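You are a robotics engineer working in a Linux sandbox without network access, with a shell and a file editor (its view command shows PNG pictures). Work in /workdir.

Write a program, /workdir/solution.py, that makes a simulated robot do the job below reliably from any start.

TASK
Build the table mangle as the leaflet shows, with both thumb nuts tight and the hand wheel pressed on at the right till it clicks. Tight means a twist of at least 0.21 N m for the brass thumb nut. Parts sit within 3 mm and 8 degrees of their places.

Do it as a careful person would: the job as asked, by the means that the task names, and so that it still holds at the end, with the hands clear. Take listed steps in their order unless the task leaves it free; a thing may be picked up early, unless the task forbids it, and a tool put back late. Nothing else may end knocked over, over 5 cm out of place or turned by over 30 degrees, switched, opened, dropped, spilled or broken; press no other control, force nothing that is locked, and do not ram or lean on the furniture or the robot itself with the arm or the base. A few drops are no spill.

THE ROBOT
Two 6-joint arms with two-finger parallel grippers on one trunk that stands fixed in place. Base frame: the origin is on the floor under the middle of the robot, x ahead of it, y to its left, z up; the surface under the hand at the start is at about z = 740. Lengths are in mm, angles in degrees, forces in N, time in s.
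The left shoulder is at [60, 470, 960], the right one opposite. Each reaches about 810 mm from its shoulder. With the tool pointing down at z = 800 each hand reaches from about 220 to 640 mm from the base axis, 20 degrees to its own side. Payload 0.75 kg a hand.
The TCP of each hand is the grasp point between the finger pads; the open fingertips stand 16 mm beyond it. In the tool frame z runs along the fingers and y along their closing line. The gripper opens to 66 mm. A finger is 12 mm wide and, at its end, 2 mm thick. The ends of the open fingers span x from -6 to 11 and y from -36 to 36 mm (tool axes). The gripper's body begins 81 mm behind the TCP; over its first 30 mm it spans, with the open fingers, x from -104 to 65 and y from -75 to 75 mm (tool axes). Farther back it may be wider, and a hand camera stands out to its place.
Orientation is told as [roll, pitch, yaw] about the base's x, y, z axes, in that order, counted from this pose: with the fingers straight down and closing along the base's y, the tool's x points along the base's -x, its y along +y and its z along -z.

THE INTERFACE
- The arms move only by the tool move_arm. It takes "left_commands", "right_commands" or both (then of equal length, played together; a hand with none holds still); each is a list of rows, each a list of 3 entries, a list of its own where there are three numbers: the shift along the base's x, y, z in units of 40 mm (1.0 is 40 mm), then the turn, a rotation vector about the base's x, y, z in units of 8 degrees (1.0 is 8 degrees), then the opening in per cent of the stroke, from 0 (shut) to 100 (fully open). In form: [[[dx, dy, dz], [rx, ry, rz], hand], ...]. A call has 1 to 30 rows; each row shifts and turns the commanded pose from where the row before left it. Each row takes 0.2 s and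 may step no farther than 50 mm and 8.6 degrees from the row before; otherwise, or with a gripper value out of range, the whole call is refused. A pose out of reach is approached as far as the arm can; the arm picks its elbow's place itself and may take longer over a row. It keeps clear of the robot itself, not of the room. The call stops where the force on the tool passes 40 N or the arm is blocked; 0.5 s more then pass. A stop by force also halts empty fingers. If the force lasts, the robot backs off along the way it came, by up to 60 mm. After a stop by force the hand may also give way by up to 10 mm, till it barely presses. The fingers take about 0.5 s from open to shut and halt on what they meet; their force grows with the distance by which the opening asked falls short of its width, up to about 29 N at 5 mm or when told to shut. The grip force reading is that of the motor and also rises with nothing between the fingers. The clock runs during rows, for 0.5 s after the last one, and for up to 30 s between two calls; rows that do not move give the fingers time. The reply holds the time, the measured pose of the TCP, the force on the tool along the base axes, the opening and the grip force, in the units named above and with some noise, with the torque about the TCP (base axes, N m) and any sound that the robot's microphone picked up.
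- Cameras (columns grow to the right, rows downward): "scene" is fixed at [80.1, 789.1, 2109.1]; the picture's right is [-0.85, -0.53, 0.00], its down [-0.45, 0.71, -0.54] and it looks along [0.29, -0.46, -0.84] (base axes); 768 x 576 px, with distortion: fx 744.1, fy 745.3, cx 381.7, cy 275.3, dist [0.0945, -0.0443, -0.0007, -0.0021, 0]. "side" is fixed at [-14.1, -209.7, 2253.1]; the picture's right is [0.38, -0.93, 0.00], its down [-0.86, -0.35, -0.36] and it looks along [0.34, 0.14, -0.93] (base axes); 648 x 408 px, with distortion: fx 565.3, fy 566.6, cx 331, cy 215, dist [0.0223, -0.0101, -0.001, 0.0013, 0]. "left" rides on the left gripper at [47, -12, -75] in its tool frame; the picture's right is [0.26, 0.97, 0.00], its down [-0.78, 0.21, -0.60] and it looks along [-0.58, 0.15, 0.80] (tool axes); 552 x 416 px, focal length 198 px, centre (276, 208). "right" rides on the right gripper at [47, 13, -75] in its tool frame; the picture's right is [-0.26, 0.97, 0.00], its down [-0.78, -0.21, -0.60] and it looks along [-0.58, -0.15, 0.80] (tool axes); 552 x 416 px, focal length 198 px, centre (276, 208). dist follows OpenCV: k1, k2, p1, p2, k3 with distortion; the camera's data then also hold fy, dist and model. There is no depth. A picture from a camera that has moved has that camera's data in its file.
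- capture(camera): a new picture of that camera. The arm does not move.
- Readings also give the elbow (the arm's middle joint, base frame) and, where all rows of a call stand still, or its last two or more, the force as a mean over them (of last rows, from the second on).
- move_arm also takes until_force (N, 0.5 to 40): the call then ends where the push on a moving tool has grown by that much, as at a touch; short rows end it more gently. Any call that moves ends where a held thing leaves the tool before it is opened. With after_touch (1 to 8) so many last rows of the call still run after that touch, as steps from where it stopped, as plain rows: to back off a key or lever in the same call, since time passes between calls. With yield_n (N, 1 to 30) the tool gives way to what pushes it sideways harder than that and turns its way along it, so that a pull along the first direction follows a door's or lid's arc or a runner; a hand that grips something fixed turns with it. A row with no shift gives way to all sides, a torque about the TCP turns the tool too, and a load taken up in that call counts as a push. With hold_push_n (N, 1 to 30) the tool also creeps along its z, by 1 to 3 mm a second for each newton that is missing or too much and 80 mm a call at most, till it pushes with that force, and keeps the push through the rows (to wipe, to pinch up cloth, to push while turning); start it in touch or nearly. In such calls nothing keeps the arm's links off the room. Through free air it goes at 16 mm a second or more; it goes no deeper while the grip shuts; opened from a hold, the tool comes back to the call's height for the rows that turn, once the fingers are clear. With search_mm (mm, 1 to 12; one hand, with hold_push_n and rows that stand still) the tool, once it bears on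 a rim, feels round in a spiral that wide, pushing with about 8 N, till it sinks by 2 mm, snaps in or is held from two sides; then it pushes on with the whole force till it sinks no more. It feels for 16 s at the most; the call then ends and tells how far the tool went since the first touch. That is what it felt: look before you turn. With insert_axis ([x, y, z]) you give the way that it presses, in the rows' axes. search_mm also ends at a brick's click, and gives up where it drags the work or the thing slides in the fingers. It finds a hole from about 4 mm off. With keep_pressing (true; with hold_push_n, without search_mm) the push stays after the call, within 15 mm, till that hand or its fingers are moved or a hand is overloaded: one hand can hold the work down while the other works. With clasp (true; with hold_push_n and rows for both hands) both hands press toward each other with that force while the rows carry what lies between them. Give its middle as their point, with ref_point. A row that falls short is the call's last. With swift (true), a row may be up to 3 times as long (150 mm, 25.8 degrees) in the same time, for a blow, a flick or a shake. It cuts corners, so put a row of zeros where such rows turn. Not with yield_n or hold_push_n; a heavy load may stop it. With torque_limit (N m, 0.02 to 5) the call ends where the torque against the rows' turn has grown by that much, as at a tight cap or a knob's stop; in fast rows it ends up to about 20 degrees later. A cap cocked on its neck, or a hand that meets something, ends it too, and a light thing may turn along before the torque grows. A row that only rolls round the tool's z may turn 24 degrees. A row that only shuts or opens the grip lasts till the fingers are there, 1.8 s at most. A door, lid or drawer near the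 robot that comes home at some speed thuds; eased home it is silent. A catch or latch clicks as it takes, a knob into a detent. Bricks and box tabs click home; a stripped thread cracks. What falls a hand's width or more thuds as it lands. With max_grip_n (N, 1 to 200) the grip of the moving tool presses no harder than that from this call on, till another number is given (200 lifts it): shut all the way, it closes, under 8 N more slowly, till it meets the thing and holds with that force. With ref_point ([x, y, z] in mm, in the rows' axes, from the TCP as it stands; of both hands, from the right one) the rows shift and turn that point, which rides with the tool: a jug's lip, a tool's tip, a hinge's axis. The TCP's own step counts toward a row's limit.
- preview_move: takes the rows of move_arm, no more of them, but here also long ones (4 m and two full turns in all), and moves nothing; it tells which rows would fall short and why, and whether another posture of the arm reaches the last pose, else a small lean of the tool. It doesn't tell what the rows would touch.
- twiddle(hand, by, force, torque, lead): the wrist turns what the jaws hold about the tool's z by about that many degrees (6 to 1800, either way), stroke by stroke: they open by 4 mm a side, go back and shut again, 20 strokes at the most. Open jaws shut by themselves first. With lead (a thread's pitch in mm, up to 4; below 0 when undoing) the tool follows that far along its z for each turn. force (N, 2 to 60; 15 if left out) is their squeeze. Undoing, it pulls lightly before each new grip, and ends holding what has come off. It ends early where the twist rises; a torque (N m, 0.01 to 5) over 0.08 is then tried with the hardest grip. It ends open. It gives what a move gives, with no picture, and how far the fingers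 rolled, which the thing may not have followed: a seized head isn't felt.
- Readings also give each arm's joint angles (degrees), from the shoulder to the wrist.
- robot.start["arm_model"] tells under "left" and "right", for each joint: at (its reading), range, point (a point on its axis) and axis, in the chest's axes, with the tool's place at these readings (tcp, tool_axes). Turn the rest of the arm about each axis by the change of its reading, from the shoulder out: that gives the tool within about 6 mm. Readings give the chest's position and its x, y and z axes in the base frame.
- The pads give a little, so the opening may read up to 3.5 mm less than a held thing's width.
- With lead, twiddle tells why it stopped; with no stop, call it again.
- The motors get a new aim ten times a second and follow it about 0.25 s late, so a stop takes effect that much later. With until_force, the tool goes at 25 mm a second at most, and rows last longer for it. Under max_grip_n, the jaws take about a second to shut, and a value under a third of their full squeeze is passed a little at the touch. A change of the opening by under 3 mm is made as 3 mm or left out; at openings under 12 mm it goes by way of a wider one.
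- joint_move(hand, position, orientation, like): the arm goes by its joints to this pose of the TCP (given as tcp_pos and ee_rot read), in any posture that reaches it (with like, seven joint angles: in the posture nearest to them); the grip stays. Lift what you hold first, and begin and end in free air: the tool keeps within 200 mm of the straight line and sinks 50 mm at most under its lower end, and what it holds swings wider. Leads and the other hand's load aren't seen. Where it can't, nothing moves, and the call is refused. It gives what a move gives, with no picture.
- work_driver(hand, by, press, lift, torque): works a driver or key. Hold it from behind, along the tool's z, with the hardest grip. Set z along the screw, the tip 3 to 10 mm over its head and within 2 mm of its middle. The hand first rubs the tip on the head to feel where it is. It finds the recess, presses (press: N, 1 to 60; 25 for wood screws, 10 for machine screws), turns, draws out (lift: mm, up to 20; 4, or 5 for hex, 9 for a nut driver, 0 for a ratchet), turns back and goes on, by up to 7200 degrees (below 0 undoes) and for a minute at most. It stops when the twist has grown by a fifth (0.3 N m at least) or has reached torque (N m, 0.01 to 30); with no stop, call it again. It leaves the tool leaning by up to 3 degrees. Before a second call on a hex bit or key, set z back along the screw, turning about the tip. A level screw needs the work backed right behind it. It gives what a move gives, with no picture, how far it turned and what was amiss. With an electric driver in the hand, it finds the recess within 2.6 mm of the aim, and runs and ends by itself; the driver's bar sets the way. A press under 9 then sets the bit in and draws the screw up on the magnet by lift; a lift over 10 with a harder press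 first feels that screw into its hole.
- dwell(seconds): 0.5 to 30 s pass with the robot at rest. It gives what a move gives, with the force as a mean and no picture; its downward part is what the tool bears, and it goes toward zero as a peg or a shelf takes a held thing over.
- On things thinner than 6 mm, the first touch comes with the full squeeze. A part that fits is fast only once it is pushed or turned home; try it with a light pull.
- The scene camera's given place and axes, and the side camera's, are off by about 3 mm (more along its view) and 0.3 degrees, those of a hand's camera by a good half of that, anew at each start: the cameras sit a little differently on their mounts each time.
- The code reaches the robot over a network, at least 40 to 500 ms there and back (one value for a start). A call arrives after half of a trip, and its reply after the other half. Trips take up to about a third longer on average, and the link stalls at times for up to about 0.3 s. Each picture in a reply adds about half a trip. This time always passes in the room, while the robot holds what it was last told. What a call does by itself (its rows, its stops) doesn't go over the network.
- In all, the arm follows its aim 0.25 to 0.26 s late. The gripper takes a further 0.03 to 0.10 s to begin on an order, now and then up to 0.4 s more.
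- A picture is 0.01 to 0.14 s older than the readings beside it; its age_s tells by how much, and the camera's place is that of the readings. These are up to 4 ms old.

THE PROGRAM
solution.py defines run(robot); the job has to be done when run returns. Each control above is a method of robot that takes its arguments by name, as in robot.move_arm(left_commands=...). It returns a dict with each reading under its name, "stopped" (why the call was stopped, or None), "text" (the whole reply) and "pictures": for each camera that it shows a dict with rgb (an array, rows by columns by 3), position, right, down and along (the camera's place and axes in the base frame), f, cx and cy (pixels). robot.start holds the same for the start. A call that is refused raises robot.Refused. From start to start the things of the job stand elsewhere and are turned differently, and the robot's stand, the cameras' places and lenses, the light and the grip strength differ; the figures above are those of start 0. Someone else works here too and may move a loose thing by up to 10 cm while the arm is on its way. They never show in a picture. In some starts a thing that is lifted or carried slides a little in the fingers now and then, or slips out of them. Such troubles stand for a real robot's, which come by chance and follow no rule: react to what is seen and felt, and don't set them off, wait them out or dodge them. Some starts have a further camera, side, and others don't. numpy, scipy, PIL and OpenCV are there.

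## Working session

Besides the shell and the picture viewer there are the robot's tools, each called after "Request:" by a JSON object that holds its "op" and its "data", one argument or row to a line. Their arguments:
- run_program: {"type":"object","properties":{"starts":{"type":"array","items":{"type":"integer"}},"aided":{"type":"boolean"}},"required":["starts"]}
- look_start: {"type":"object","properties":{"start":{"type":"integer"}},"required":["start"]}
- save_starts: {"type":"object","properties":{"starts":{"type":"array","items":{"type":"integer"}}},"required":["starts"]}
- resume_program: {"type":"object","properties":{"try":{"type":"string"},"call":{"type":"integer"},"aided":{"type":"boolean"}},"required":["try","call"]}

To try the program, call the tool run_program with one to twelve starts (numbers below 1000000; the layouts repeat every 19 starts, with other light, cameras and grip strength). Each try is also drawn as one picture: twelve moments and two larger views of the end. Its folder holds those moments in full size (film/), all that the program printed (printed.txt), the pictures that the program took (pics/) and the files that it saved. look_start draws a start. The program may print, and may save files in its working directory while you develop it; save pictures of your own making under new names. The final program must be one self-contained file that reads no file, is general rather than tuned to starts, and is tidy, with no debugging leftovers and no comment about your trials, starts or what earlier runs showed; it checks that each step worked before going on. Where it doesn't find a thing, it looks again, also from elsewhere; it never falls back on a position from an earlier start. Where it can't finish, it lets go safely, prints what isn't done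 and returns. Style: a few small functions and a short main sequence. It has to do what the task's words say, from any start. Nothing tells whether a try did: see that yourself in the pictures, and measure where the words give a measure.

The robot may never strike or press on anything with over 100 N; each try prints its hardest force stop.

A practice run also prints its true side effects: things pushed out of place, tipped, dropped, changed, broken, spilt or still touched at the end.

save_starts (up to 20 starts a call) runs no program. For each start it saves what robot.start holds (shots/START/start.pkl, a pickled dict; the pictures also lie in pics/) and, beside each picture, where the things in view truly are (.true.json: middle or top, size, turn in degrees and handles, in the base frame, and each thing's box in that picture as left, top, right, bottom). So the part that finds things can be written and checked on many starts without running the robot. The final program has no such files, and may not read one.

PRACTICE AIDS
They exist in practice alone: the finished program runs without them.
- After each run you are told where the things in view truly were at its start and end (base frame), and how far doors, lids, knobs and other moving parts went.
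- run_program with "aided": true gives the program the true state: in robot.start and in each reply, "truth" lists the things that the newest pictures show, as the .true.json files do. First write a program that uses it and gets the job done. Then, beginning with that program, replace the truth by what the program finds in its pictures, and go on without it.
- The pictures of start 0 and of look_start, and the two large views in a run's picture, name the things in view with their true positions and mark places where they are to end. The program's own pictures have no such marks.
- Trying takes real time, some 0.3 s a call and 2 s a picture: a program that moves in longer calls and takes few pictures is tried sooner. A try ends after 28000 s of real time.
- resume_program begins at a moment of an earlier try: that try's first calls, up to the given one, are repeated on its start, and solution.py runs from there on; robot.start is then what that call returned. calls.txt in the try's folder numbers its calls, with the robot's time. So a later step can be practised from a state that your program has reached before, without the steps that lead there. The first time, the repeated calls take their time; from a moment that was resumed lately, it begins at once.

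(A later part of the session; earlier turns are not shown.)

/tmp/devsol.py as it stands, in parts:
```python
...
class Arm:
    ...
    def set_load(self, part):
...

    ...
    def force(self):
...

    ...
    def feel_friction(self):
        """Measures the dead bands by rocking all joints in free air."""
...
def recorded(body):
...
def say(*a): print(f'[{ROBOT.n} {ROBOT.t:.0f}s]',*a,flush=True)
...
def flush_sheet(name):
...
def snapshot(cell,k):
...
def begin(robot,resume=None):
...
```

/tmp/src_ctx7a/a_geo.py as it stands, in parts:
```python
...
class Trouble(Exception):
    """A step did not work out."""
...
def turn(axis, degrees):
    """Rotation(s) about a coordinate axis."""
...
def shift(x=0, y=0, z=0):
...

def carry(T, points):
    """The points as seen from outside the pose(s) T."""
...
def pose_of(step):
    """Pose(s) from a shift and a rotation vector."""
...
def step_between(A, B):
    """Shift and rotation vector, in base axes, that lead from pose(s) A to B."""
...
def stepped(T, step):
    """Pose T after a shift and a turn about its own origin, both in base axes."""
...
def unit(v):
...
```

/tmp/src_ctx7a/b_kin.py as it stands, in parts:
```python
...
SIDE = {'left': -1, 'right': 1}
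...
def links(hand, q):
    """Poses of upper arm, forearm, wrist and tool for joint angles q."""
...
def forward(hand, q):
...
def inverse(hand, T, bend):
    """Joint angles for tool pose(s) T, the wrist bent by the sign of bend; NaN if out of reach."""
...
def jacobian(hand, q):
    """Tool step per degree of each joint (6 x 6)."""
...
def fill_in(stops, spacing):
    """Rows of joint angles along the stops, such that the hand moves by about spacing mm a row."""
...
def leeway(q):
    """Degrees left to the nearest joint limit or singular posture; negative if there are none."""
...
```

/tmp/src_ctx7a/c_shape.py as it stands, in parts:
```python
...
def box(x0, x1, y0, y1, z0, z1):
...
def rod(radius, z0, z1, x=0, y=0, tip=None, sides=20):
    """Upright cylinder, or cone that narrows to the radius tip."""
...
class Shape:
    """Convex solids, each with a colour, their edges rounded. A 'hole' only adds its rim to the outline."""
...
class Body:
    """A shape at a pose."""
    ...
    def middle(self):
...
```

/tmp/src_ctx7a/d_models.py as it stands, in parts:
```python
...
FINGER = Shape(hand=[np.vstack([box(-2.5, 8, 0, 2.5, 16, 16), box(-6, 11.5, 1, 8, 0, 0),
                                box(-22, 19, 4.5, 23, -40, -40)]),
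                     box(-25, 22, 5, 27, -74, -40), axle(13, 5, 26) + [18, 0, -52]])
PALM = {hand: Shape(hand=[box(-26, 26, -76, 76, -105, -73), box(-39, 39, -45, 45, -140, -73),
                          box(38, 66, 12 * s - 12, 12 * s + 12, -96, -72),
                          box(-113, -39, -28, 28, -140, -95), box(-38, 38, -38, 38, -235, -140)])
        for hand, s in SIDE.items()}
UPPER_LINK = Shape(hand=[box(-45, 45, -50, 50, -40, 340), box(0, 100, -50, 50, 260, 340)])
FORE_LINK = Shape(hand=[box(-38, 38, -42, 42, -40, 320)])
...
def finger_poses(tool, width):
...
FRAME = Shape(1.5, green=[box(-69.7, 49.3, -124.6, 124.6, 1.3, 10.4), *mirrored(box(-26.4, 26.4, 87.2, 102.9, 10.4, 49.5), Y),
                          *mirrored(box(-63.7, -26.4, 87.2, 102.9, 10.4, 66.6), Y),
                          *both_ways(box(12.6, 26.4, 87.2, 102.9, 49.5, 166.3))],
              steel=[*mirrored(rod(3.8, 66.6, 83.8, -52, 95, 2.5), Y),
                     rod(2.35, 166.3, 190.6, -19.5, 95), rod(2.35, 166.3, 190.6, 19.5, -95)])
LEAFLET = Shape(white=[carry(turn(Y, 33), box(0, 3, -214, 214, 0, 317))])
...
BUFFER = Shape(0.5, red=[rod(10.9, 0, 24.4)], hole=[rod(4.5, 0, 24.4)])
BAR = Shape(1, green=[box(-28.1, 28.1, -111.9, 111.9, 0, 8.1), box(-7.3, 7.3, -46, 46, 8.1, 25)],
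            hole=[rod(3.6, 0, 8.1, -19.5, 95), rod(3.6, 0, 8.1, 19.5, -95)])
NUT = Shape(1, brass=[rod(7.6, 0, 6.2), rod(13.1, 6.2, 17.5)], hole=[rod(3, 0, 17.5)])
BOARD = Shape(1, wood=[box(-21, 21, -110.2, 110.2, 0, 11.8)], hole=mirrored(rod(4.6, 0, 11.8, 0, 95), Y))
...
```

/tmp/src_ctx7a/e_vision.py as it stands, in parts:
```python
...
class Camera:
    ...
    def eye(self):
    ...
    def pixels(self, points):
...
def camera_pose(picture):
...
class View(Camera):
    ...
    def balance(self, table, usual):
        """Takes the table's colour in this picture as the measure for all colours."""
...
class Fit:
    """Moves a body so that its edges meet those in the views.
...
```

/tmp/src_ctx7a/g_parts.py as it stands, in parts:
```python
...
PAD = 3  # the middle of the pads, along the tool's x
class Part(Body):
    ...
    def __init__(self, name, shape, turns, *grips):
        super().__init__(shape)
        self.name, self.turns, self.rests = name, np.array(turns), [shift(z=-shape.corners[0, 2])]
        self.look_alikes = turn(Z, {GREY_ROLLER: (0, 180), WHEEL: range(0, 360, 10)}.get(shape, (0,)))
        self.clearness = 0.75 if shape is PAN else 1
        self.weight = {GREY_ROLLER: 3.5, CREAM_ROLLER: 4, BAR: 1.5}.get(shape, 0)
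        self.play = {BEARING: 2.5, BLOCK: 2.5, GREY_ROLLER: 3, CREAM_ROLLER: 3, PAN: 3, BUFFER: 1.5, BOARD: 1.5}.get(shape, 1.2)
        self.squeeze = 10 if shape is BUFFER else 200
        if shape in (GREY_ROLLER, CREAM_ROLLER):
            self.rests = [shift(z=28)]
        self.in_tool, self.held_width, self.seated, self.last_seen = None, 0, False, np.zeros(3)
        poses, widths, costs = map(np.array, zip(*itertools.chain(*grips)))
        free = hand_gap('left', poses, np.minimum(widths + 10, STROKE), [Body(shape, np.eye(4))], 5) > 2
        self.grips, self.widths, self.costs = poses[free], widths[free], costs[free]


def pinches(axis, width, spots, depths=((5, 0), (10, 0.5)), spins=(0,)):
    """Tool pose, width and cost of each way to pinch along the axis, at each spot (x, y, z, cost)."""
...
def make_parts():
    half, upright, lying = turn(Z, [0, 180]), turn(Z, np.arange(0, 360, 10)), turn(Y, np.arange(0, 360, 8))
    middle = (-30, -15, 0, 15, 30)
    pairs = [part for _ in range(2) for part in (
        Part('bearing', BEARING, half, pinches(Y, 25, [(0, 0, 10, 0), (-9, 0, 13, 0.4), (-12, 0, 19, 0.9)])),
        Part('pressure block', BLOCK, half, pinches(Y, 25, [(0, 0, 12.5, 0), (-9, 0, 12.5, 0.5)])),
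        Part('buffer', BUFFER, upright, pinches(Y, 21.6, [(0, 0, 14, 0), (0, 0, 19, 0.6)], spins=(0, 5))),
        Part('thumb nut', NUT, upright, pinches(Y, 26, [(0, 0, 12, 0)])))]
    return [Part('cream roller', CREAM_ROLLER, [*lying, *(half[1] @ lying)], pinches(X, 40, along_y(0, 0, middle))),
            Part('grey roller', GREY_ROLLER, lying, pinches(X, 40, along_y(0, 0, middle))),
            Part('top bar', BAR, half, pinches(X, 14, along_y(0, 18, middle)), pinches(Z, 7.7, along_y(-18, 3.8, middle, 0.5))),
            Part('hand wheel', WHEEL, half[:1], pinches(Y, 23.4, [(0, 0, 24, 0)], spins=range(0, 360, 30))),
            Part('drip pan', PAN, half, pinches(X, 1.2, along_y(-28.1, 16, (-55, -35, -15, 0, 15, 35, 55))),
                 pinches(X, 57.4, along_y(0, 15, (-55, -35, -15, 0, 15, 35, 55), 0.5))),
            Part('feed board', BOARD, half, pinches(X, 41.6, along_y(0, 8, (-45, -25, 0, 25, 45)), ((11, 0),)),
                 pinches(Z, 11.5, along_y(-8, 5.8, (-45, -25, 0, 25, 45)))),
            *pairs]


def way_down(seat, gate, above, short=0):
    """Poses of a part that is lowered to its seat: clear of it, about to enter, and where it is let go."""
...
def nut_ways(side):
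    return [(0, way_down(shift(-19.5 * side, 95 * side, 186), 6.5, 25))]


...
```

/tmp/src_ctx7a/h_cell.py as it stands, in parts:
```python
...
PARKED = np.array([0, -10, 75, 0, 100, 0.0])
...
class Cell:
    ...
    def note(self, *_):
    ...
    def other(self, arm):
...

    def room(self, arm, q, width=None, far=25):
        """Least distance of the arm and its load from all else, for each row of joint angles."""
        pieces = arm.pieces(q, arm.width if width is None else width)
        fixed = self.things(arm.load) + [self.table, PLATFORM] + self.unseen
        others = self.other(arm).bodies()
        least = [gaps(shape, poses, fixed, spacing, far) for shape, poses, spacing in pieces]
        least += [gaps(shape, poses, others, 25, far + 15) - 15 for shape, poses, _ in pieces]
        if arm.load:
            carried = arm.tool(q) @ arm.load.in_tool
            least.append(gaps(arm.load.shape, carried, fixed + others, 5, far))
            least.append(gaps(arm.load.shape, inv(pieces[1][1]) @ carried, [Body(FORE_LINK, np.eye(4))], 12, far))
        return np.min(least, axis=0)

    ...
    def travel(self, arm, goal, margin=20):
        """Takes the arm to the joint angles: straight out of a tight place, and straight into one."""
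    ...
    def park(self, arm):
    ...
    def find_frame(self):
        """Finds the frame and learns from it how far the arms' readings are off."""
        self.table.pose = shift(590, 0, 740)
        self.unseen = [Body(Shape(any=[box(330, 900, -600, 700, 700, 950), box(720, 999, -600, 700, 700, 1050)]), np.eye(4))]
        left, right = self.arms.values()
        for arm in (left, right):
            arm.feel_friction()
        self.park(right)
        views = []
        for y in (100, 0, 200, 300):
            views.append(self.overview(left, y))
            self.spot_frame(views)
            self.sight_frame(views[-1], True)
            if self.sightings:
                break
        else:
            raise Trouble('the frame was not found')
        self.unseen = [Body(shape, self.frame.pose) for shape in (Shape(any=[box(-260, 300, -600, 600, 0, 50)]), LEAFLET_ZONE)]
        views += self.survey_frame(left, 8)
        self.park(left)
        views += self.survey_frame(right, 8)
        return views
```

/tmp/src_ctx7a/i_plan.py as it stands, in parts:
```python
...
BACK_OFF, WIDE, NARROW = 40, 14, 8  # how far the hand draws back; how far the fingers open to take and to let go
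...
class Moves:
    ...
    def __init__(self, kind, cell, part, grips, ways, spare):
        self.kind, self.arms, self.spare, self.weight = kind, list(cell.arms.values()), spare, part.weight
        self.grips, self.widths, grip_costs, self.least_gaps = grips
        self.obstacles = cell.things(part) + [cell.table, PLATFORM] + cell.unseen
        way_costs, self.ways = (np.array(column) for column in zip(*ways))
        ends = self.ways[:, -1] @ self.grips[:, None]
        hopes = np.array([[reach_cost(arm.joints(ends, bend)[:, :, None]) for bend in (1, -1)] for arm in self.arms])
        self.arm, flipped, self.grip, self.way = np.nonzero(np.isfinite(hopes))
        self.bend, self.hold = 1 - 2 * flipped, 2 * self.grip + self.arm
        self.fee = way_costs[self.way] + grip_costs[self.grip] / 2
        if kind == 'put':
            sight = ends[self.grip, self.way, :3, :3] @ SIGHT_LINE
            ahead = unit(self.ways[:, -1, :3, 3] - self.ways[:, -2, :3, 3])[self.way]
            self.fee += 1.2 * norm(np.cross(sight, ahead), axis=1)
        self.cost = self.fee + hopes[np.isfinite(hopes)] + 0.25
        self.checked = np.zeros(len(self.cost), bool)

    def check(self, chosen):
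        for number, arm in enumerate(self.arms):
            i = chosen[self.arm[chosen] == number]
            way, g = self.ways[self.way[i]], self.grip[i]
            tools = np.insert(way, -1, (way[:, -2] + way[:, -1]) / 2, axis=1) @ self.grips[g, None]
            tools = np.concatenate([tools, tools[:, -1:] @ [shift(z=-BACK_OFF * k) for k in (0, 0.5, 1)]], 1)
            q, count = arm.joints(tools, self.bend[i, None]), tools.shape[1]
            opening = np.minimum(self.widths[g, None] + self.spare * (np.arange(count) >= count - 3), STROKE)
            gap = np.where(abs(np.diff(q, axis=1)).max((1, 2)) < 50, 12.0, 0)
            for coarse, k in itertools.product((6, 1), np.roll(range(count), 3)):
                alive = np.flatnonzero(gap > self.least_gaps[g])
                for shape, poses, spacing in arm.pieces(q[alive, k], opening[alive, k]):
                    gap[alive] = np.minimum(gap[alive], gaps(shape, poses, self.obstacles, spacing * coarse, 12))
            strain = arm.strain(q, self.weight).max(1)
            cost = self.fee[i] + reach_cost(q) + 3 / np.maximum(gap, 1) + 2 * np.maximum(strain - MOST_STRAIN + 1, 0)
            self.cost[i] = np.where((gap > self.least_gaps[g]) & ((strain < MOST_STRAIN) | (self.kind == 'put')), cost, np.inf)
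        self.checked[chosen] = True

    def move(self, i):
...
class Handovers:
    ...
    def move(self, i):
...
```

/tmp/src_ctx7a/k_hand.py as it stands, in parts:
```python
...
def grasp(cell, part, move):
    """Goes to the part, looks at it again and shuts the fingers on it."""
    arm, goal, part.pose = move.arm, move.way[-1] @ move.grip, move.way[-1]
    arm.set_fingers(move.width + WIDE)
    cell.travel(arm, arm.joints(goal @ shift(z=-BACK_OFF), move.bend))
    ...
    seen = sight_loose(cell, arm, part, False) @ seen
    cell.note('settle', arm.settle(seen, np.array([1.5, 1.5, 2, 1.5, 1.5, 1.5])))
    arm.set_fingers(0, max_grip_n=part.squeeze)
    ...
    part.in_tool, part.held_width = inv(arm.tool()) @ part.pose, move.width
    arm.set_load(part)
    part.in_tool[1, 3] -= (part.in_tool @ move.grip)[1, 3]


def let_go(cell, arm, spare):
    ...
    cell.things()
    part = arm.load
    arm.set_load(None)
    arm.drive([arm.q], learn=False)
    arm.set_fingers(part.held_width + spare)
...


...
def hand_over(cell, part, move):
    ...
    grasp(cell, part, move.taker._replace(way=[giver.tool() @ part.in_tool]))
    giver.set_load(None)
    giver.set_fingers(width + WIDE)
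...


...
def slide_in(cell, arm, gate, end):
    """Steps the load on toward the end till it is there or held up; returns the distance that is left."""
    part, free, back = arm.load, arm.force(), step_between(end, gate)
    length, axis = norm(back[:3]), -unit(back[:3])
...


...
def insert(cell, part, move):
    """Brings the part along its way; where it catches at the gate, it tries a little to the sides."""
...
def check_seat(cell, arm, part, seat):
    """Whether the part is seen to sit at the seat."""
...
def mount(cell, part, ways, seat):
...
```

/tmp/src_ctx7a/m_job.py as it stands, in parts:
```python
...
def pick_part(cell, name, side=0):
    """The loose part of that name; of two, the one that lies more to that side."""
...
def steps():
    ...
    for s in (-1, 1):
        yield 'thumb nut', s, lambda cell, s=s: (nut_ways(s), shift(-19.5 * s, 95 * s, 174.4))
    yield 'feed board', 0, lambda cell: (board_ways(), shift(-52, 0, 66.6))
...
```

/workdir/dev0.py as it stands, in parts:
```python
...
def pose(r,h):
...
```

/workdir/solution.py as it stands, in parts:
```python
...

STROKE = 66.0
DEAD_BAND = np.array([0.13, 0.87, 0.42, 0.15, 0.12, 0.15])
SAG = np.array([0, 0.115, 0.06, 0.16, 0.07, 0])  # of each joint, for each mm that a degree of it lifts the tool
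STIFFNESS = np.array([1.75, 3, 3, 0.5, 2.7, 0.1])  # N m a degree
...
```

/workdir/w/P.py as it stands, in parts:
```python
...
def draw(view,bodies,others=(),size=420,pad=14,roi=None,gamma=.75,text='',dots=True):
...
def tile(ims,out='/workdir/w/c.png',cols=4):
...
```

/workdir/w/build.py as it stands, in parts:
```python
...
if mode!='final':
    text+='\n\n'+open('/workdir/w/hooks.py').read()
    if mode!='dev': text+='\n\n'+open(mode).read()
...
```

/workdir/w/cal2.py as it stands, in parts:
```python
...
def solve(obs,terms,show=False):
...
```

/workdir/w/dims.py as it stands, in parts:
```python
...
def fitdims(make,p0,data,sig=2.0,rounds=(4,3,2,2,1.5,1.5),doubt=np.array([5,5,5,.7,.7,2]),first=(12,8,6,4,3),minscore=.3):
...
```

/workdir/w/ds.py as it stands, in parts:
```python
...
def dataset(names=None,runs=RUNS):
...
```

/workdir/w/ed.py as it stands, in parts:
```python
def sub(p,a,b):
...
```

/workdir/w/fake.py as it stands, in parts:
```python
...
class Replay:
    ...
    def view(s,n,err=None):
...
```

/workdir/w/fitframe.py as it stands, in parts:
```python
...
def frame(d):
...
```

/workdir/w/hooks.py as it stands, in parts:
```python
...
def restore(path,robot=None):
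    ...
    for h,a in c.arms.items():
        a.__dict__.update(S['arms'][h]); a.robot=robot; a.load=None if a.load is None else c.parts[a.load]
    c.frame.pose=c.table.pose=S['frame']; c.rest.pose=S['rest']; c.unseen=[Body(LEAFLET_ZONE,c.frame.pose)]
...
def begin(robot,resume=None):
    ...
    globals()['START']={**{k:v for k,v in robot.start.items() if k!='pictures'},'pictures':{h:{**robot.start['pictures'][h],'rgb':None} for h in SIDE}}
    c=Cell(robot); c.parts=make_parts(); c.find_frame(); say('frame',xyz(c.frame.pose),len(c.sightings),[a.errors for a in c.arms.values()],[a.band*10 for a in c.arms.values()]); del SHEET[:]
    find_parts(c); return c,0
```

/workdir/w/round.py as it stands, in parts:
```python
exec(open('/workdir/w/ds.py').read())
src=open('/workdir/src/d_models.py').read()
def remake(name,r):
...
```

```bash
cd /workdir; cat > src/f_arm.py <<'EOF'
# ---------------------------------------------------------------- moving one arm

STROKE = 66.0
ARM_WEIGHTS = np.array([9.5, 6.9, 3.7])  # N, lumped at the elbow, the wrist and the TCP
SOFTNESS = np.array([0, 0.171, 0.14, 0.53, 0.4, 0])  # degrees that each joint sags under 1 N m
FRICTION, FRICTION_GROWTH = np.array([0.07, 0.29, 0.45, 0.19, 0.2, 0.14]), np.array([0, 0.082, 0, 0, 0, 0])
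MOST_STRAIN = 11.2  # N m; near this torque the shoulder rises slowly, beyond it not at all
ROUGH, FINE = np.array([4, 4, 6, 2, 2, 2]), np.array([1.5, 1.5, 2, 1.5, 1.5, 1.5])


class Stopped(Trouble):
    """The robot ended a move early."""


class Arm:
    """One arm. Poses are true ones; joint angles are as the arm reads them.

    A joint sags under its load, and only moves once its aim is far enough ahead to overcome
    its friction; so all aims lead by that much."""

    def __init__(self, robot, hand):
        self.robot, self.hand = robot, hand
        self.errors, self.drift, self.opening, self.load = np.zeros(15), np.eye(4), 100, None
        self.read(robot.start)
        self.aim, self.aim_known, self.heading = forward(hand, self.q), False, np.zeros(6)
        picture = robot.start['pictures'][hand]
        self.focal, self.centre = picture['f'], np.array([picture['cx'], picture['cy']])
        self.mount = inv(forward(hand, self.q)) @ camera_pose(picture)
        self.table_tone = None

    def read(self, reply):
        q = np.delete(reply[self.hand + '_joint angles'], 2)
        J, miss = jacobian(self.hand, q)[:3], reply[self.hand + '_tcp_pos'] - forward(self.hand, q)[:3, 3]
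        self.q = q + J.T @ np.linalg.solve(J @ J.T + 12 * np.eye(3), miss)
        self.width, self.reply = reply[self.hand + '_grip_width'], reply
        self.force, self.torque = (np.array(reply[self.hand + name]) for name in ('_ft_force', '_wrist_torque'))

    def base(self):
        return self.drift @ shift(*self.errors[12:])

    def tool(self, q=None):
        return self.base() @ forward(self.hand, (self.q if q is None else q) + self.errors[:6])

    def joints(self, tool, bend=None):
        bend = self.q[4] if bend is None else bend
        return inverse(self.hand, inv(self.base()) @ tool, bend) - self.errors[:6]

    def camera_in_tool(self):
        return self.mount @ pose_of(self.errors[6:12])

    def pieces(self, q, width):
        """Shapes of the arm, with their poses at joint angles q and the spacing to test them at."""
        upper, fore, _, tool = (self.base() @ link for link in links(self.hand, q + self.errors[:6]))
        return [(UPPER_LINK, upper, 25), (FORE_LINK, fore, 12), *hand_pieces(self.hand, tool, width)]

    def bodies(self):
        return [Body(shape, pose) for shape, pose, _ in self.pieces(self.q, self.width)]

    def torques(self, q, load=None):
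        """What each joint has to bear against gravity."""
        load = load or self.load
        nudged = links(self.hand, np.asarray(q)[..., None, :] + 0.01 * np.eye(7, 6))[1:]
        energy = np.stack([link[..., 2, 3] for link in nudged], -1) @ (ARM_WEIGHTS + [0, 0, load.weight if load else 0])
        return np.degrees(energy[..., :6] - energy[..., 6:]) / 10

    def strain(self, q, load=None):
        return -self.torques(q, load)[..., 1]

    def aims(self, q, heading):
        """Joint aims that leave the arm at q, each joint having last moved the way of its heading."""
        torques = self.torques(q)
        return q + SOFTNESS * torques + heading * (FRICTION + FRICTION_GROWTH * abs(torques))

    def take_in(self, reply):
        self.read(reply)
        if reply['stopped'] or 'out of reach' in reply['text']:
            self.aim, self.aim_known, self.heading = forward(self.hand, self.q), False, np.zeros(6)
        if reply['stopped']:
            raise Stopped(f'the {self.hand} arm was {reply["stopped"]}')

    def send(self, aims, lengths, fingers=None, **options):
        """Sets the fingers, if asked, and plays rows that lead through the poses; each takes at least its length in rows."""
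        rows = []
        if fingers is not None:
            self.opening = float(np.clip(100 * fingers / STROKE, 0, 100))
            rows.append([[0, 0, 0], [0, 0, 0], self.opening])
        for aim, length in zip(aims, lengths):
            step = step_between(self.aim, aim)
            for left in range(int(max(norm(step[:3]) / 48, norm(step[3:]) / 8.3, length)) + 1, 0, -1):
                step = np.round(step_between(self.aim, aim) / left / ROW_GRAIN) * ROW_GRAIN
                rows.append([(step[:3] / 40).tolist(), (step[3:] / 8).tolist(), self.opening])
                self.aim = stepped(self.aim, step)
        for i in range(0, len(rows), 30):
            self.take_in(self.robot.move_arm(**{self.hand + '_commands': rows[i:i + 30]}, **options))

    def set_fingers(self, width, **options):
        self.send([self.aim], [0], width, **options)

    def drive(self, path, pace=0, **options):
        """Goes through the joint angles of the path; each takes one row, or pace rows if that is more."""
        path = np.array(path)
        if np.isnan(path).any() or abs(np.diff([self.q, *path], axis=0)).max() > 45:
            raise Trouble(f'the {self.hand} arm cannot go that way')
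        if not self.aim_known:
            self.joint_move(self.q)
        steps, headings = np.diff([self.q, *path], axis=0), []
        for step in steps:
            self.heading = np.where(abs(step) > 0.04 / len(path), np.sign(step), self.heading * 0.5 ** (1 / len(path)))
            headings.append(self.heading)
        rising_rate = np.maximum(2.2 * (MOST_STRAIN + 0.3 - self.strain(path)), 0.3)
        self.send(forward(self.hand, self.aims(path, np.array(headings))),
                  np.maximum(-steps[:, 1] / rising_rate, pace - 1), **options)

    def joint_move(self, q):
        """Returns whether the robot took the move."""
        heading = np.clip(q - self.q, -1, 1)
        aim = self.aims(q, heading)
        tool = forward(self.hand, aim)
        angles = Rotation.from_matrix((tool @ turn(Y, 180))[:3, :3]).as_euler('xyz', degrees=True)
        try:
            reply = self.robot.joint_move(hand=self.hand, position=tool[:3, 3].tolist(),
                                          orientation=angles.tolist(), like=np.insert(aim, 2, 0).tolist())
        except self.robot.Refused:
            return False
        self.aim, self.aim_known, self.heading = tool, True, heading
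        self.take_in(reply)
        return True

    def swing(self, q):
        """Goes straight through joint space to joint angles nearby; by rows where the shoulder needs time."""
        heavy = q[1] < self.q[1] - 2 and self.strain([self.q, q]).max() > 9.8
        if heavy or not self.joint_move(q):
            self.drive(fill_in([self.q, q], 30)[1:])
        if abs(q - self.q).max() > 20:
            raise Trouble(f'the {self.hand} arm did not get where it was sent')

    def glide(self, goal, spacing=8, **options):
        """Goes straight to the tool pose, by about spacing mm a row."""
        start, step = self.tool(), step_between(self.tool(), goal)
        count = int(max(norm(step[:3]), 2 * norm(step[3:])) / spacing) + 1
        self.drive(self.joints(np.array([stepped(start, step * (k + 1) / count) for k in range(count)])), **options)

    def settle(self, goal, within=FINE, tries=6, point=np.eye(4)):
        """Corrects until the pose point, which rides with the tool, is where the goal puts it.

        Returns the step that is left."""
        for k in range(tries + 1):
            here = self.tool() @ point
            miss = step_between(here, goal @ point)
            if norm(miss / within) < 1 or k == tries:
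                return miss
            J = step_between(here, self.tool(self.q + 0.01 * np.eye(6)) @ point).T / 0.01 / within[:, None]
            damping = np.diag([1, 3, 1, 1, 1, 1]) * 0.06 / within[3] ** 2
            self.drive([self.q + np.linalg.solve(J.T @ J + damping, J.T @ (miss / within))])


def hand_pieces(hand, tool, width):
    return [(PALM[hand], tool, 9), *[(FINGER, pose, 4) for pose in finger_poses(tool, width)]]
EOF
cat > /tmp/e2.py <<'EOF'
exec(open('/workdir/w/ed.py').read())
sub('f_arm.py',"STROKE = 66.0\n","STROKE = 66.0\nROW_GRAIN = np.repeat([0.1, 0.01], 3)  # to which the robot rounds a row's shift and turn\n")
sub('h_cell.py',"""        for arm in (left, right):
            arm.feel_friction()
""","")
sub('i_plan.py',"self.spare, self.weight = kind, list(cell.arms.values()), spare, part.weight","self.spare, self.part = kind, list(cell.arms.values()), spare, part")
sub('i_plan.py',"arm.strain(q, self.weight).max(1)","arm.strain(q, self.part).max(1)")
p='/workdir/src/k_hand.py'; s=open(p).read()
s=s.replace(', learn=False','').replace('arm.force()','arm.force').replace('arm.set_load(part)','arm.load = part').replace('giver.set_load(None)','giver.load = None').replace("""    part = arm.load
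    arm.set_load(None)
""","""    part, arm.load = arm.load, None
""").replace("arm.settle(seen, np.array([1.5, 1.5, 2, 1.5, 1.5, 1.5]))","arm.settle(seen)")
open(p,'w').write(s)
p='/workdir/w/hooks.py'; s=open(p).read()
s=s.replace(",[a.band*10 for a in c.arms.values()]","").replace("a.__dict__.update(S['arms'][h]); a.robot=robot;","a.__dict__.update({n:v for n,v in S['arms'][h].items() if n not in('band','wound','wound_doubt')}); a.robot=robot; robot and a.read(robot.start); a.aim=S['arms'][h].get('aim',forward(h,a.q));")
open(p,'w').write(s)
EOF
python /tmp/e2.py; cat > /tmp/t.py <<'EOF'
exec(open('/workdir/w/S.py').read())
c,k=restore('/workdir/runs/030_start20/snap_on.pkl')
a=c.arms['right']; print(a.torques(a.q),a.strain(a.q),a.aims(a.q,np.ones(6))-a.q)
nut=a.load; a.load=None; nut.pose=None
base=c.frame.pose; rel=[(p,inv(base)@p.pose) for p in c.parts if p.seated]
for F in (shift(590,150,740),shift(590,100,740),shift(640,100,740)):
  c.frame.pose=F
  for p,T in rel: p.pose=F@T
  for s in (-1,1):
    seat=F@shift(-19.5*s,95*s,175)
    for arm in c.arms.values():
      for x in c.arms.values(): x.q=PARKED.copy()
      for el in (32,28,24):
        out=[]
        for tilt in range(0,85,12):
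          best=0
          for bend,roll in itertools.product((1,-1),(0,180)):
            tools=seat@turn(Z,-np.arange(0,540,4.))@shift(z=13)@turn(Y,180-tilt)@turn(Z,roll)@shift(-PAD,0,-10)
            q=arm.joints(tools,bend); good=(leeway(q)>2)&(q[:,2]>el)&(q[:,1]<65); good[1:]&=abs(np.diff(q,axis=0)).max(1)<15
            if good.any(): good[good]=c.room(arm,q[good],40,far=4)>2.5
            best=max([best]+[len(list(g))*4-4 for ok,g in itertools.groupby(good) if ok])
          out.append(best)
        if max(out): print(F[:2,3],s,arm.hand,el,out)
EOF
time python /tmp/t.py
```

```text
[ 0.  -9.4 -3.8 -0.2 -0.5  0. ] 9.42352709287058 [ 0.1 -0.5 -0.1  0.1  0.   0.1]
[590. 150.] -1 left 32 [0, 0, 0, 44, 84, 32, 24, 12]
[590. 150.] -1 left 28 [0, 0, 0, 48, 84, 32, 24, 12]
[590. 150.] -1 left 24 [0, 0, 0, 52, 84, 32, 24, 12]
[590. 150.] -1 right 32 [0, 0, 0, 0, 0, 32, 16, 24]
[590. 150.] -1 right 28 [0, 0, 0, 0, 0, 40, 16, 24]
[590. 150.] -1 right 24 [0, 0, 0, 0, 0, 40, 16, 24]
[590. 150.] 1 left 32 [328, 208, 192, 184, 84, 76, 156, 136]
[590. 150.] 1 left 28 [328, 216, 196, 184, 84, 80, 156, 136]
[590. 150.] 1 left 24 [328, 228, 200, 188, 84, 80, 156, 136]
[590. 100.] -1 left 32 [0, 0, 0, 0, 48, 16, 12, 0]
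[590. 100.] -1 left 28 [0, 0, 0, 0, 56, 20, 12, 0]
[590. 100.] -1 left 24 [0, 0, 0, 0, 56, 20, 12, 0]
[590. 100.] -1 right 32 [0, 0, 0, 0, 40, 28, 32, 80]
[590. 100.] -1 right 28 [0, 0, 0, 0, 44, 28, 32, 80]
[590. 100.] -1 right 24 [0, 0, 0, 0, 48, 28, 32, 80]
[590. 100.] 1 left 32 [0, 144, 160, 164, 72, 72, 160, 140]
[590. 100.] 1 left 28 [0, 152, 168, 168, 72, 72, 160, 140]
[590. 100.] 1 left 24 [0, 160, 168, 168, 72, 72, 160, 140]
[640. 100.] -1 left 32 [0, 0, 0, 0, 0, 0, 4, 0]
[640. 100.] -1 left 28 [0, 0, 0, 0, 0, 4, 4, 0]
[640. 100.] -1 left 24 [0, 0, 0, 0, 0, 4, 4, 0]
[640. 100.] -1 right 32 [0, 0, 0, 0, 0, 28, 16, 20]
[640. 100.] -1 right 28 [0, 0, 0, 0, 0, 28, 16, 20]
[640. 100.] -1 right 24 [0, 0, 0, 0, 0, 36, 16, 20]
[640. 100.] 1 left 32 [0, 0, 92, 124, 64, 60, 140, 132]
[640. 100.] 1 left 28 [0, 0, 100, 124, 64, 60, 140, 132]
[640. 100.] 1 left 24 [0, 0, 104, 128, 64, 60, 140, 132]
real	0m12.756s
user	0m13.759s
sys	0m0.289s
```

```bash
cd /workdir; cat > /tmp/t.py <<'EOF'
exec(open('/workdir/w/dims.py').read())
S=load('/workdir/runs/029_start20/snap_nut.pkl'); err={h:S['arms'][h]['errors'] for h in SIDE}; F=S['frame']; print(xyz(F))
fr=Body(FRAME,F); bar=Body(BAR,F@shift(-.5,.5,166.6)); D=[]; E=[]
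def mk(R,i):
    v=R.view(i,err) if any('left_tcp_pos' in R.log[k][2] for k in range(i)) else None
    v.balance(F,None); return v
R=Replay('/workdir/runs/031_start20/log.pkl')
for i,(name,kw,r) in enumerate(R.log):
    if name=='capture':
        t=[t for t in r['truth'] if 'nut' in t['name'] and t['centre'][2]>900][0]
        D.append(types.SimpleNamespace(v=mk(R,i),b=Body(NUT,F@shift(19.5,-95,t['centre'][2]-740-8.5)),others=[]))
R=Replay('/workdir/runs/030_start20/log.pkl')
for i,(name,kw,r) in enumerate(R.log):
    if name=='capture' and i>3: D.append(types.SimpleNamespace(v=mk(R,i),b=Body(NUT,F@shift(19.5,-95,181.4)),others=[]))
    elif name=='capture': E.append(types.SimpleNamespace(v=mk(R,i),b=fr,others=[bar]))
R=Replay('/workdir/runs/029_start20/log.pkl')
for i in (7,10): D.append(types.SimpleNamespace(v=mk(R,i),b=Body(NUT,shift(502,-142,740)@shift(*(F[:3,3]-[590,150,740]))),others=[]))
for i in (20,22): E.append(types.SimpleNamespace(v=mk(R,i),b=fr,others=[bar]))
D0=list(dataset({'brass thumb nut'}))
for nm,DD,dd in (('stud',D,[.7,.7,1.2,.3,.3,1]),('table',D0,[.9,.9,.7,.3,.3,1])):
  for r in (.6,):
    fitdims(lambda p:Shape(r,brass=[rod(p.a,0,p.h),rod(p.R,p.h,p.H)]),dict(a=7.6,h=6.2,R=13.4,H=17.2),DD,doubt=np.array(dd),first=(4,3,2),rounds=(2,2,1.5,1.5),sig=1)
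    print(np.array([step_between(d.b.pose,d.pose)[:3] for d in DD]).mean(0),np.array([step_between(d.b.pose,d.pose)[:3] for d in DD]).std(0))
for d in D+D0: d.b=Body(d.fit.shape,d.b.pose)
for R_,a,h,H in ((13.1,7.6,6.2,17.5),(13.4,7.9,6.1,17.1),(13.6,8,6,17)):
    N=Shape(.6,brass=[rod(a,0,h),rod(R_,h,H)])
    for DD in (D,D0):
        o=[]
        for d in DD:
            f=Fit(Body(N,d.b.pose),[d.v],[],np.array([3,3,3,1,1,1.]),shift(*d.b.middle()),(4,3,2,2)); o.append((f.step[:3]@unit(d.b.middle()-d.v.eye()),f.score))
        o=np.array(o); print(R_,a,'depth err',o[:,0].mean().round(2),o[:,0].std().round(2),o[:,1].mean().round(2))
tile([draw(d.v,[d.fit],size=300,pad=10) for d in D[::4]]+[draw(d.v,[fr],[bar],size=300,roi=tuple(np.r_[d.v.pixels(carry(F,np.array([[19.5,-95,184]])))[0]-30,d.v.pixels(carry(F,np.array([[19.5,-95,184]])))[0]+30].astype(int))) for d in E],cols=5)
EOF
python /tmp/t.py
```

```text
[590.37 146.52 739.88   0.     0.    -0.33]
score 0.62 21 a=7.86±0.05 h=6.24±0.05 R=13.63±0.07 H=17.10±0.06
[-0.14  0.26 -0.65] [0.17 0.18 0.46]
score 0.56 17 a=7.35±0.26 h=6.69±0.25 R=13.27±0.04 H=17.41±0.22
[ 0.54 -0.04  0.04] [0.83 1.69 0.46]
13.1 7.6 depth err 0.82 1.82 0.6
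13.1 7.6 depth err -0.2 1.29 0.66
13.4 7.9 depth err -0.09 1.12 0.63
13.4 7.9 depth err 1.06 1.38 0.65
13.6 8 depth err 0.3 1.18 0.63
13.6 8 depth err 2.42 1.35 0.65
```

View /workdir/w/c.png

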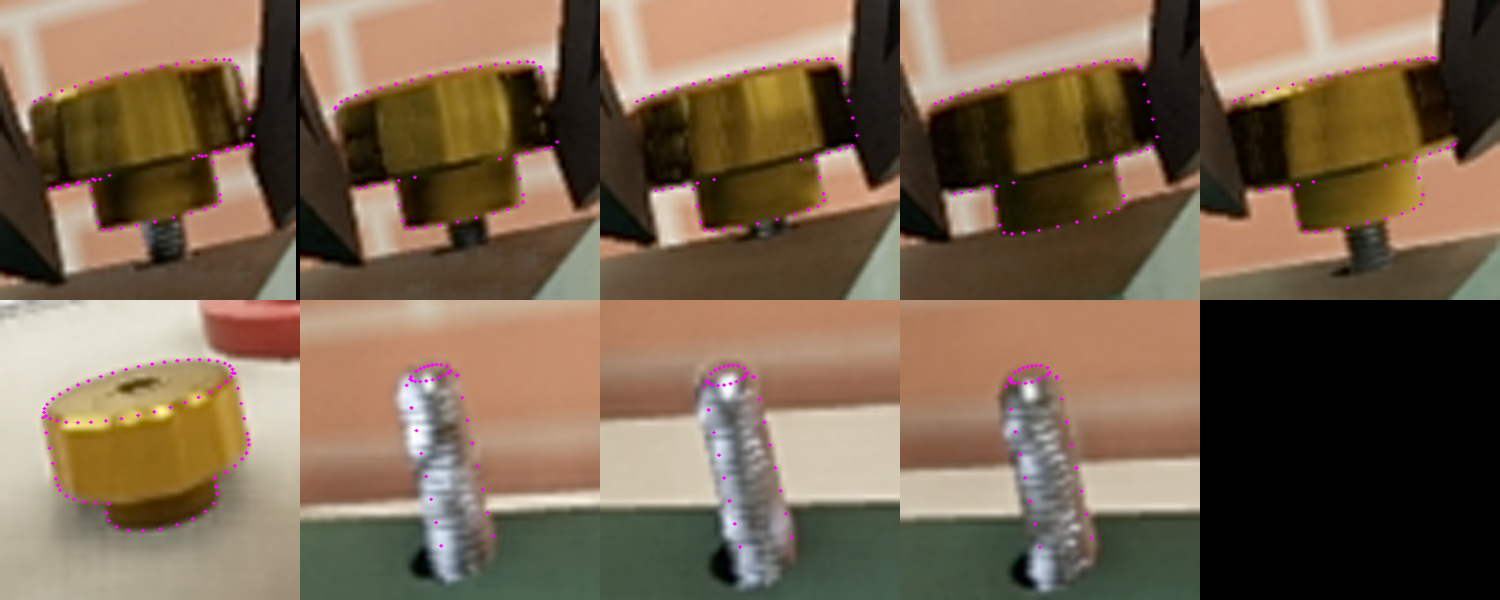

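```bash
cd /workdir; cat > src/l_fasten.py <<'EOF'
# ---------------------------------------------------------------- screwing and pressing

PITCH, THREAD_LENGTH, STROKE_STEP = 1.0, 6.0, 4
TIGHT = 0.27  # N m; the task's twist, with a margin for the reading


def longest_run(flags, most):
    """Indices of the longest run of true flags; of its middle, if it is longer than most."""
    runs = [list(run) for flag, run in itertools.groupby(range(len(flags)), flags.__getitem__) if flag]
    run = max(runs, key=len, default=[])
    return run[max(0, (len(run) - most) // 2):][:most]


def plan_stroke(cell, nut, seat):
    """The arm, its bend and the tool poses of the longest clockwise stroke about the stud."""
    strokes, around = [], seat @ turn(Z, -np.arange(0, 480, STROKE_STEP)) @ shift(z=13)
    nut.pose = seat
    for arm, bend, roll, tilt in itertools.product(cell.arms.values(), (1, -1), (0, 180), range(0, 90, 4)):
        tools = around @ turn(Y, 180 - tilt) @ turn(Z, roll) @ shift(-PAD, 0, -10)
        q = arm.joints(tools, bend)
        good = (leeway(q) > 2) & (q[:, 2] > 27) & (q[:, 1] < 65) & (abs(np.gradient(q, axis=0)).max(1) < 15)
        if good.any():
            good[good] = cell.room(arm, q[good], 26 + WIDE, 4, with_other=False) > 2.5
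            run = longest_run(good, 30)
            strokes.append((len(run) - tilt / 30, arm, bend, tools[run]))
    merit, *stroke = max(strokes, key=lambda stroke: stroke[0], default=[0])
    if merit < 2:
        raise Trouble(f'no arm can turn the {nut.name}')
    return stroke


def screw_down(cell, nut, seat):
    """Turns the nut stroke by stroke, till it holds out against the twist twice in a row."""
    arm, bend, tools = plan_stroke(cell, nut, seat)
    cell.note('stroke', arm.hand, bend, len(tools), np.degrees(np.arccos(-tools[0, 2, 2])))
    cell.park(cell.other(arm))
    arm.set_fingers(26 + WIDE)
    cell.travel(arm, arm.joints(shift(z=THREAD_LENGTH) @ tools[0] @ shift(z=-BACK_OFF), bend))
    arm.glide(shift(z=THREAD_LENGTH) @ tools[0])
    held_out = 0
    while held_out < (2 if nut.turns_done > 4 else 5):
        if nut.turns_done > 10:
            raise Trouble(f'the {nut.name} does not get tight')
        lifted = shift(z=max(THREAD_LENGTH - PITCH * nut.turns_done, 0)) @ tools
        path = arm.joints(lifted)
        arm.drive(path[norm(path - arm.q, axis=1).argmin()::-1], fingers=26 + WIDE)
        miss = arm.settle(lifted[0], np.array([3, 3, 3.5, 4, 4, 4]), 3)
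        try:
            arm.drive(path[1:], fingers=0, torque_limit=TIGHT)
            twist = arm.torque[2]
        except Stopped as stop:
            twist = TIGHT if 'torque' in str(stop) else 0
            cell.note('stop', stop)
        held_out = held_out + 1 if twist >= TIGHT else 0
        nut.turns_done += norm(path - arm.q, axis=1).argmin() * STROKE_STEP / 360 * (arm.width > 22)
        cell.note('turn', round(nut.turns_done, 2), miss[:3], step_between(arm.tool(), lifted[-1])[:3], arm.torque[2], arm.force, arm.width)
    arm.set_fingers(26 + WIDE)
    arm.glide(arm.tool() @ shift(z=-BACK_OFF))
    return arm
EOF
cat > /tmp/e3.py <<'EOF'
exec(open('/workdir/w/ed.py').read())
sub('d_models.py',"NUT = Shape(1, brass=[rod(7.6, 0, 6.2), rod(13.1, 6.2, 17.5)], hole=[rod(3, 0, 17.5)])","NUT = Shape(0.6, brass=[rod(7.85, 0, 6.2), rod(13.4, 6.2, 17.1)], hole=[rod(3, 0, 17.1)])")
sub('d_models.py',"rod(2.35, 166.3, 190.6, -19.5, 95), rod(2.35, 166.3, 190.6, 19.5, -95)","rod(2.7, 166.3, 191, -19.5, 95), rod(2.7, 166.3, 191, 19.5, -95)")
sub('d_models.py',"box(-7.3, 7.3, -46, 46, 8.1, 25)","box(-8, 8, -47, 47, 8.1, 25.5)")
sub('g_parts.py',"pinches(X, 14, along_y","pinches(X, 16, along_y")
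sub('g_parts.py',"pinches(Y, 26, [(0, 0, 12, 0)])","pinches(Y, 27, [(0, 0, 12, 0)])")
sub('g_parts.py',"way_down(shift(-19.5 * side, 95 * side, 186), 6.5, 25)","way_down(shift(-19.5 * side, 95 * side, 181.3), 12.5, 32)")
sub('g_parts.py',"self.in_tool, self.held_width, self.seated, self.last_seen = None, 0, False, np.zeros(3)","self.in_tool, self.held_width, self.seated, self.last_seen, self.turns_done = None, 0, False, np.zeros(3), 0")
sub('h_cell.py',"def room(self, arm, q, width=None, far=25):","def room(self, arm, q, width=None, far=25, with_other=True):")
sub('h_cell.py',"others = self.other(arm).bodies()\n","others = self.other(arm).bodies() if with_other else []\n")
sub('m_job.py',"95 * s, 174.4))","95 * s, 181.3))")
EOF
python /tmp/e3.py
cat > w/job.py <<'EOF'
def job(robot):
    c,k0=begin(robot,RESUME); FIX(c)
    for k,(name,side,fn) in enumerate(steps()):
        if k<k0 or k in SKIP: continue
        snapshot(c,k)
        if k>LAST: break
        say('=====',name,side)
        try:
            part=pick_part(c,name,side); ways,seat=fn(c); mount(c,part,ways,seat); say('seated',part.seated); part.seated=True
            if name=='thumb nut':
                seat=c.frame.pose@shift(z=-6.2)@seat; arm=screw_down(c,part,seat); say('tight',check_seat(c,arm,part,seat))
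        finally: flush_sheet(str(k))
RESUME=None; LAST=99; SKIP=[]; FIX=lambda c:None
run=recorded(job)
EOF
w/go.sh "RESUME='/workdir/runs/028_start20/snap_10.pkl'; LAST=11"
```

```text
1725 lines
```

Request:
{"op": "resume_program", "data": {
  "try": "028_start20",
  "call": 1058
}}

```text
start 20: the program ran to its end; ended at 1768 s after 233 calls; force stops 0; side effects: none; picture: runs/032_start20/film.png
truly, at the start (base frame, mm): drip pan middle [412.0, -161.0, 752.0], turned -107.0 degrees; wooden bearing middle [413.0, 309.0, 753.0], turned -79.0 degrees; pressure block middle [469.0, 88.0, 754.0], turned -125.0 degrees; rubber buffer middle [412.0, 21.0, 752.0], turned -70.0 degrees; wooden bearing middle [423.0, 239.0, 753.0], turned -70.0 degrees; pressure block middle [463.0, 170.0, 754.0], turned -108.0 degrees; rubber buffer middle [471.0, -40.0, 752.0], turned -72.0 degrees; grey roller middle [694.0, 465.0, 768.0], turned -152.0 degrees; cream roller middle [612.0, 438.0, 768.0], turned 28.0 degrees; top bar middle [491.0, 451.0, 753.0], turned -91.0 degrees; feed board middle [385.0, 477.0, 746.0], turned -81.0 degrees; brass thumb nut middle [562.0, -89.0, 748.0], turned -70.0 degrees; brass thumb nut middle [502.0, -142.0, 748.0], turned -125.0 degrees; hand wheel middle [596.0, -208.0, 757.0], turned -103.0 degrees
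truly, at the end (base frame, mm): drip pan middle [591.0, 147.0, 764.0], turned -90.0 degrees; wooden bearing middle [590.0, 55.0, 803.0], turned -90.0 degrees; grey roller middle [591.0, 136.0, 810.0], turned 0.0 degrees; cream roller middle [589.0, 149.0, 849.0], turned 0.0 degrees; top bar middle [589.0, 151.0, 920.0], turned -90.0 degrees; feed board middle [385.0, 477.0, 746.0], turned -81.0 degrees; brass thumb nut middle [570.0, 245.0, 924.0], turned 36.0 degrees; brass thumb nut middle [609.0, 55.0, 924.0], turned -94.0 degrees; hand wheel middle [596.0, -208.0, 757.0], turned -103.0 degrees; roller rest middle [650.0, 458.0, 748.0], turned -62.0 degrees
```

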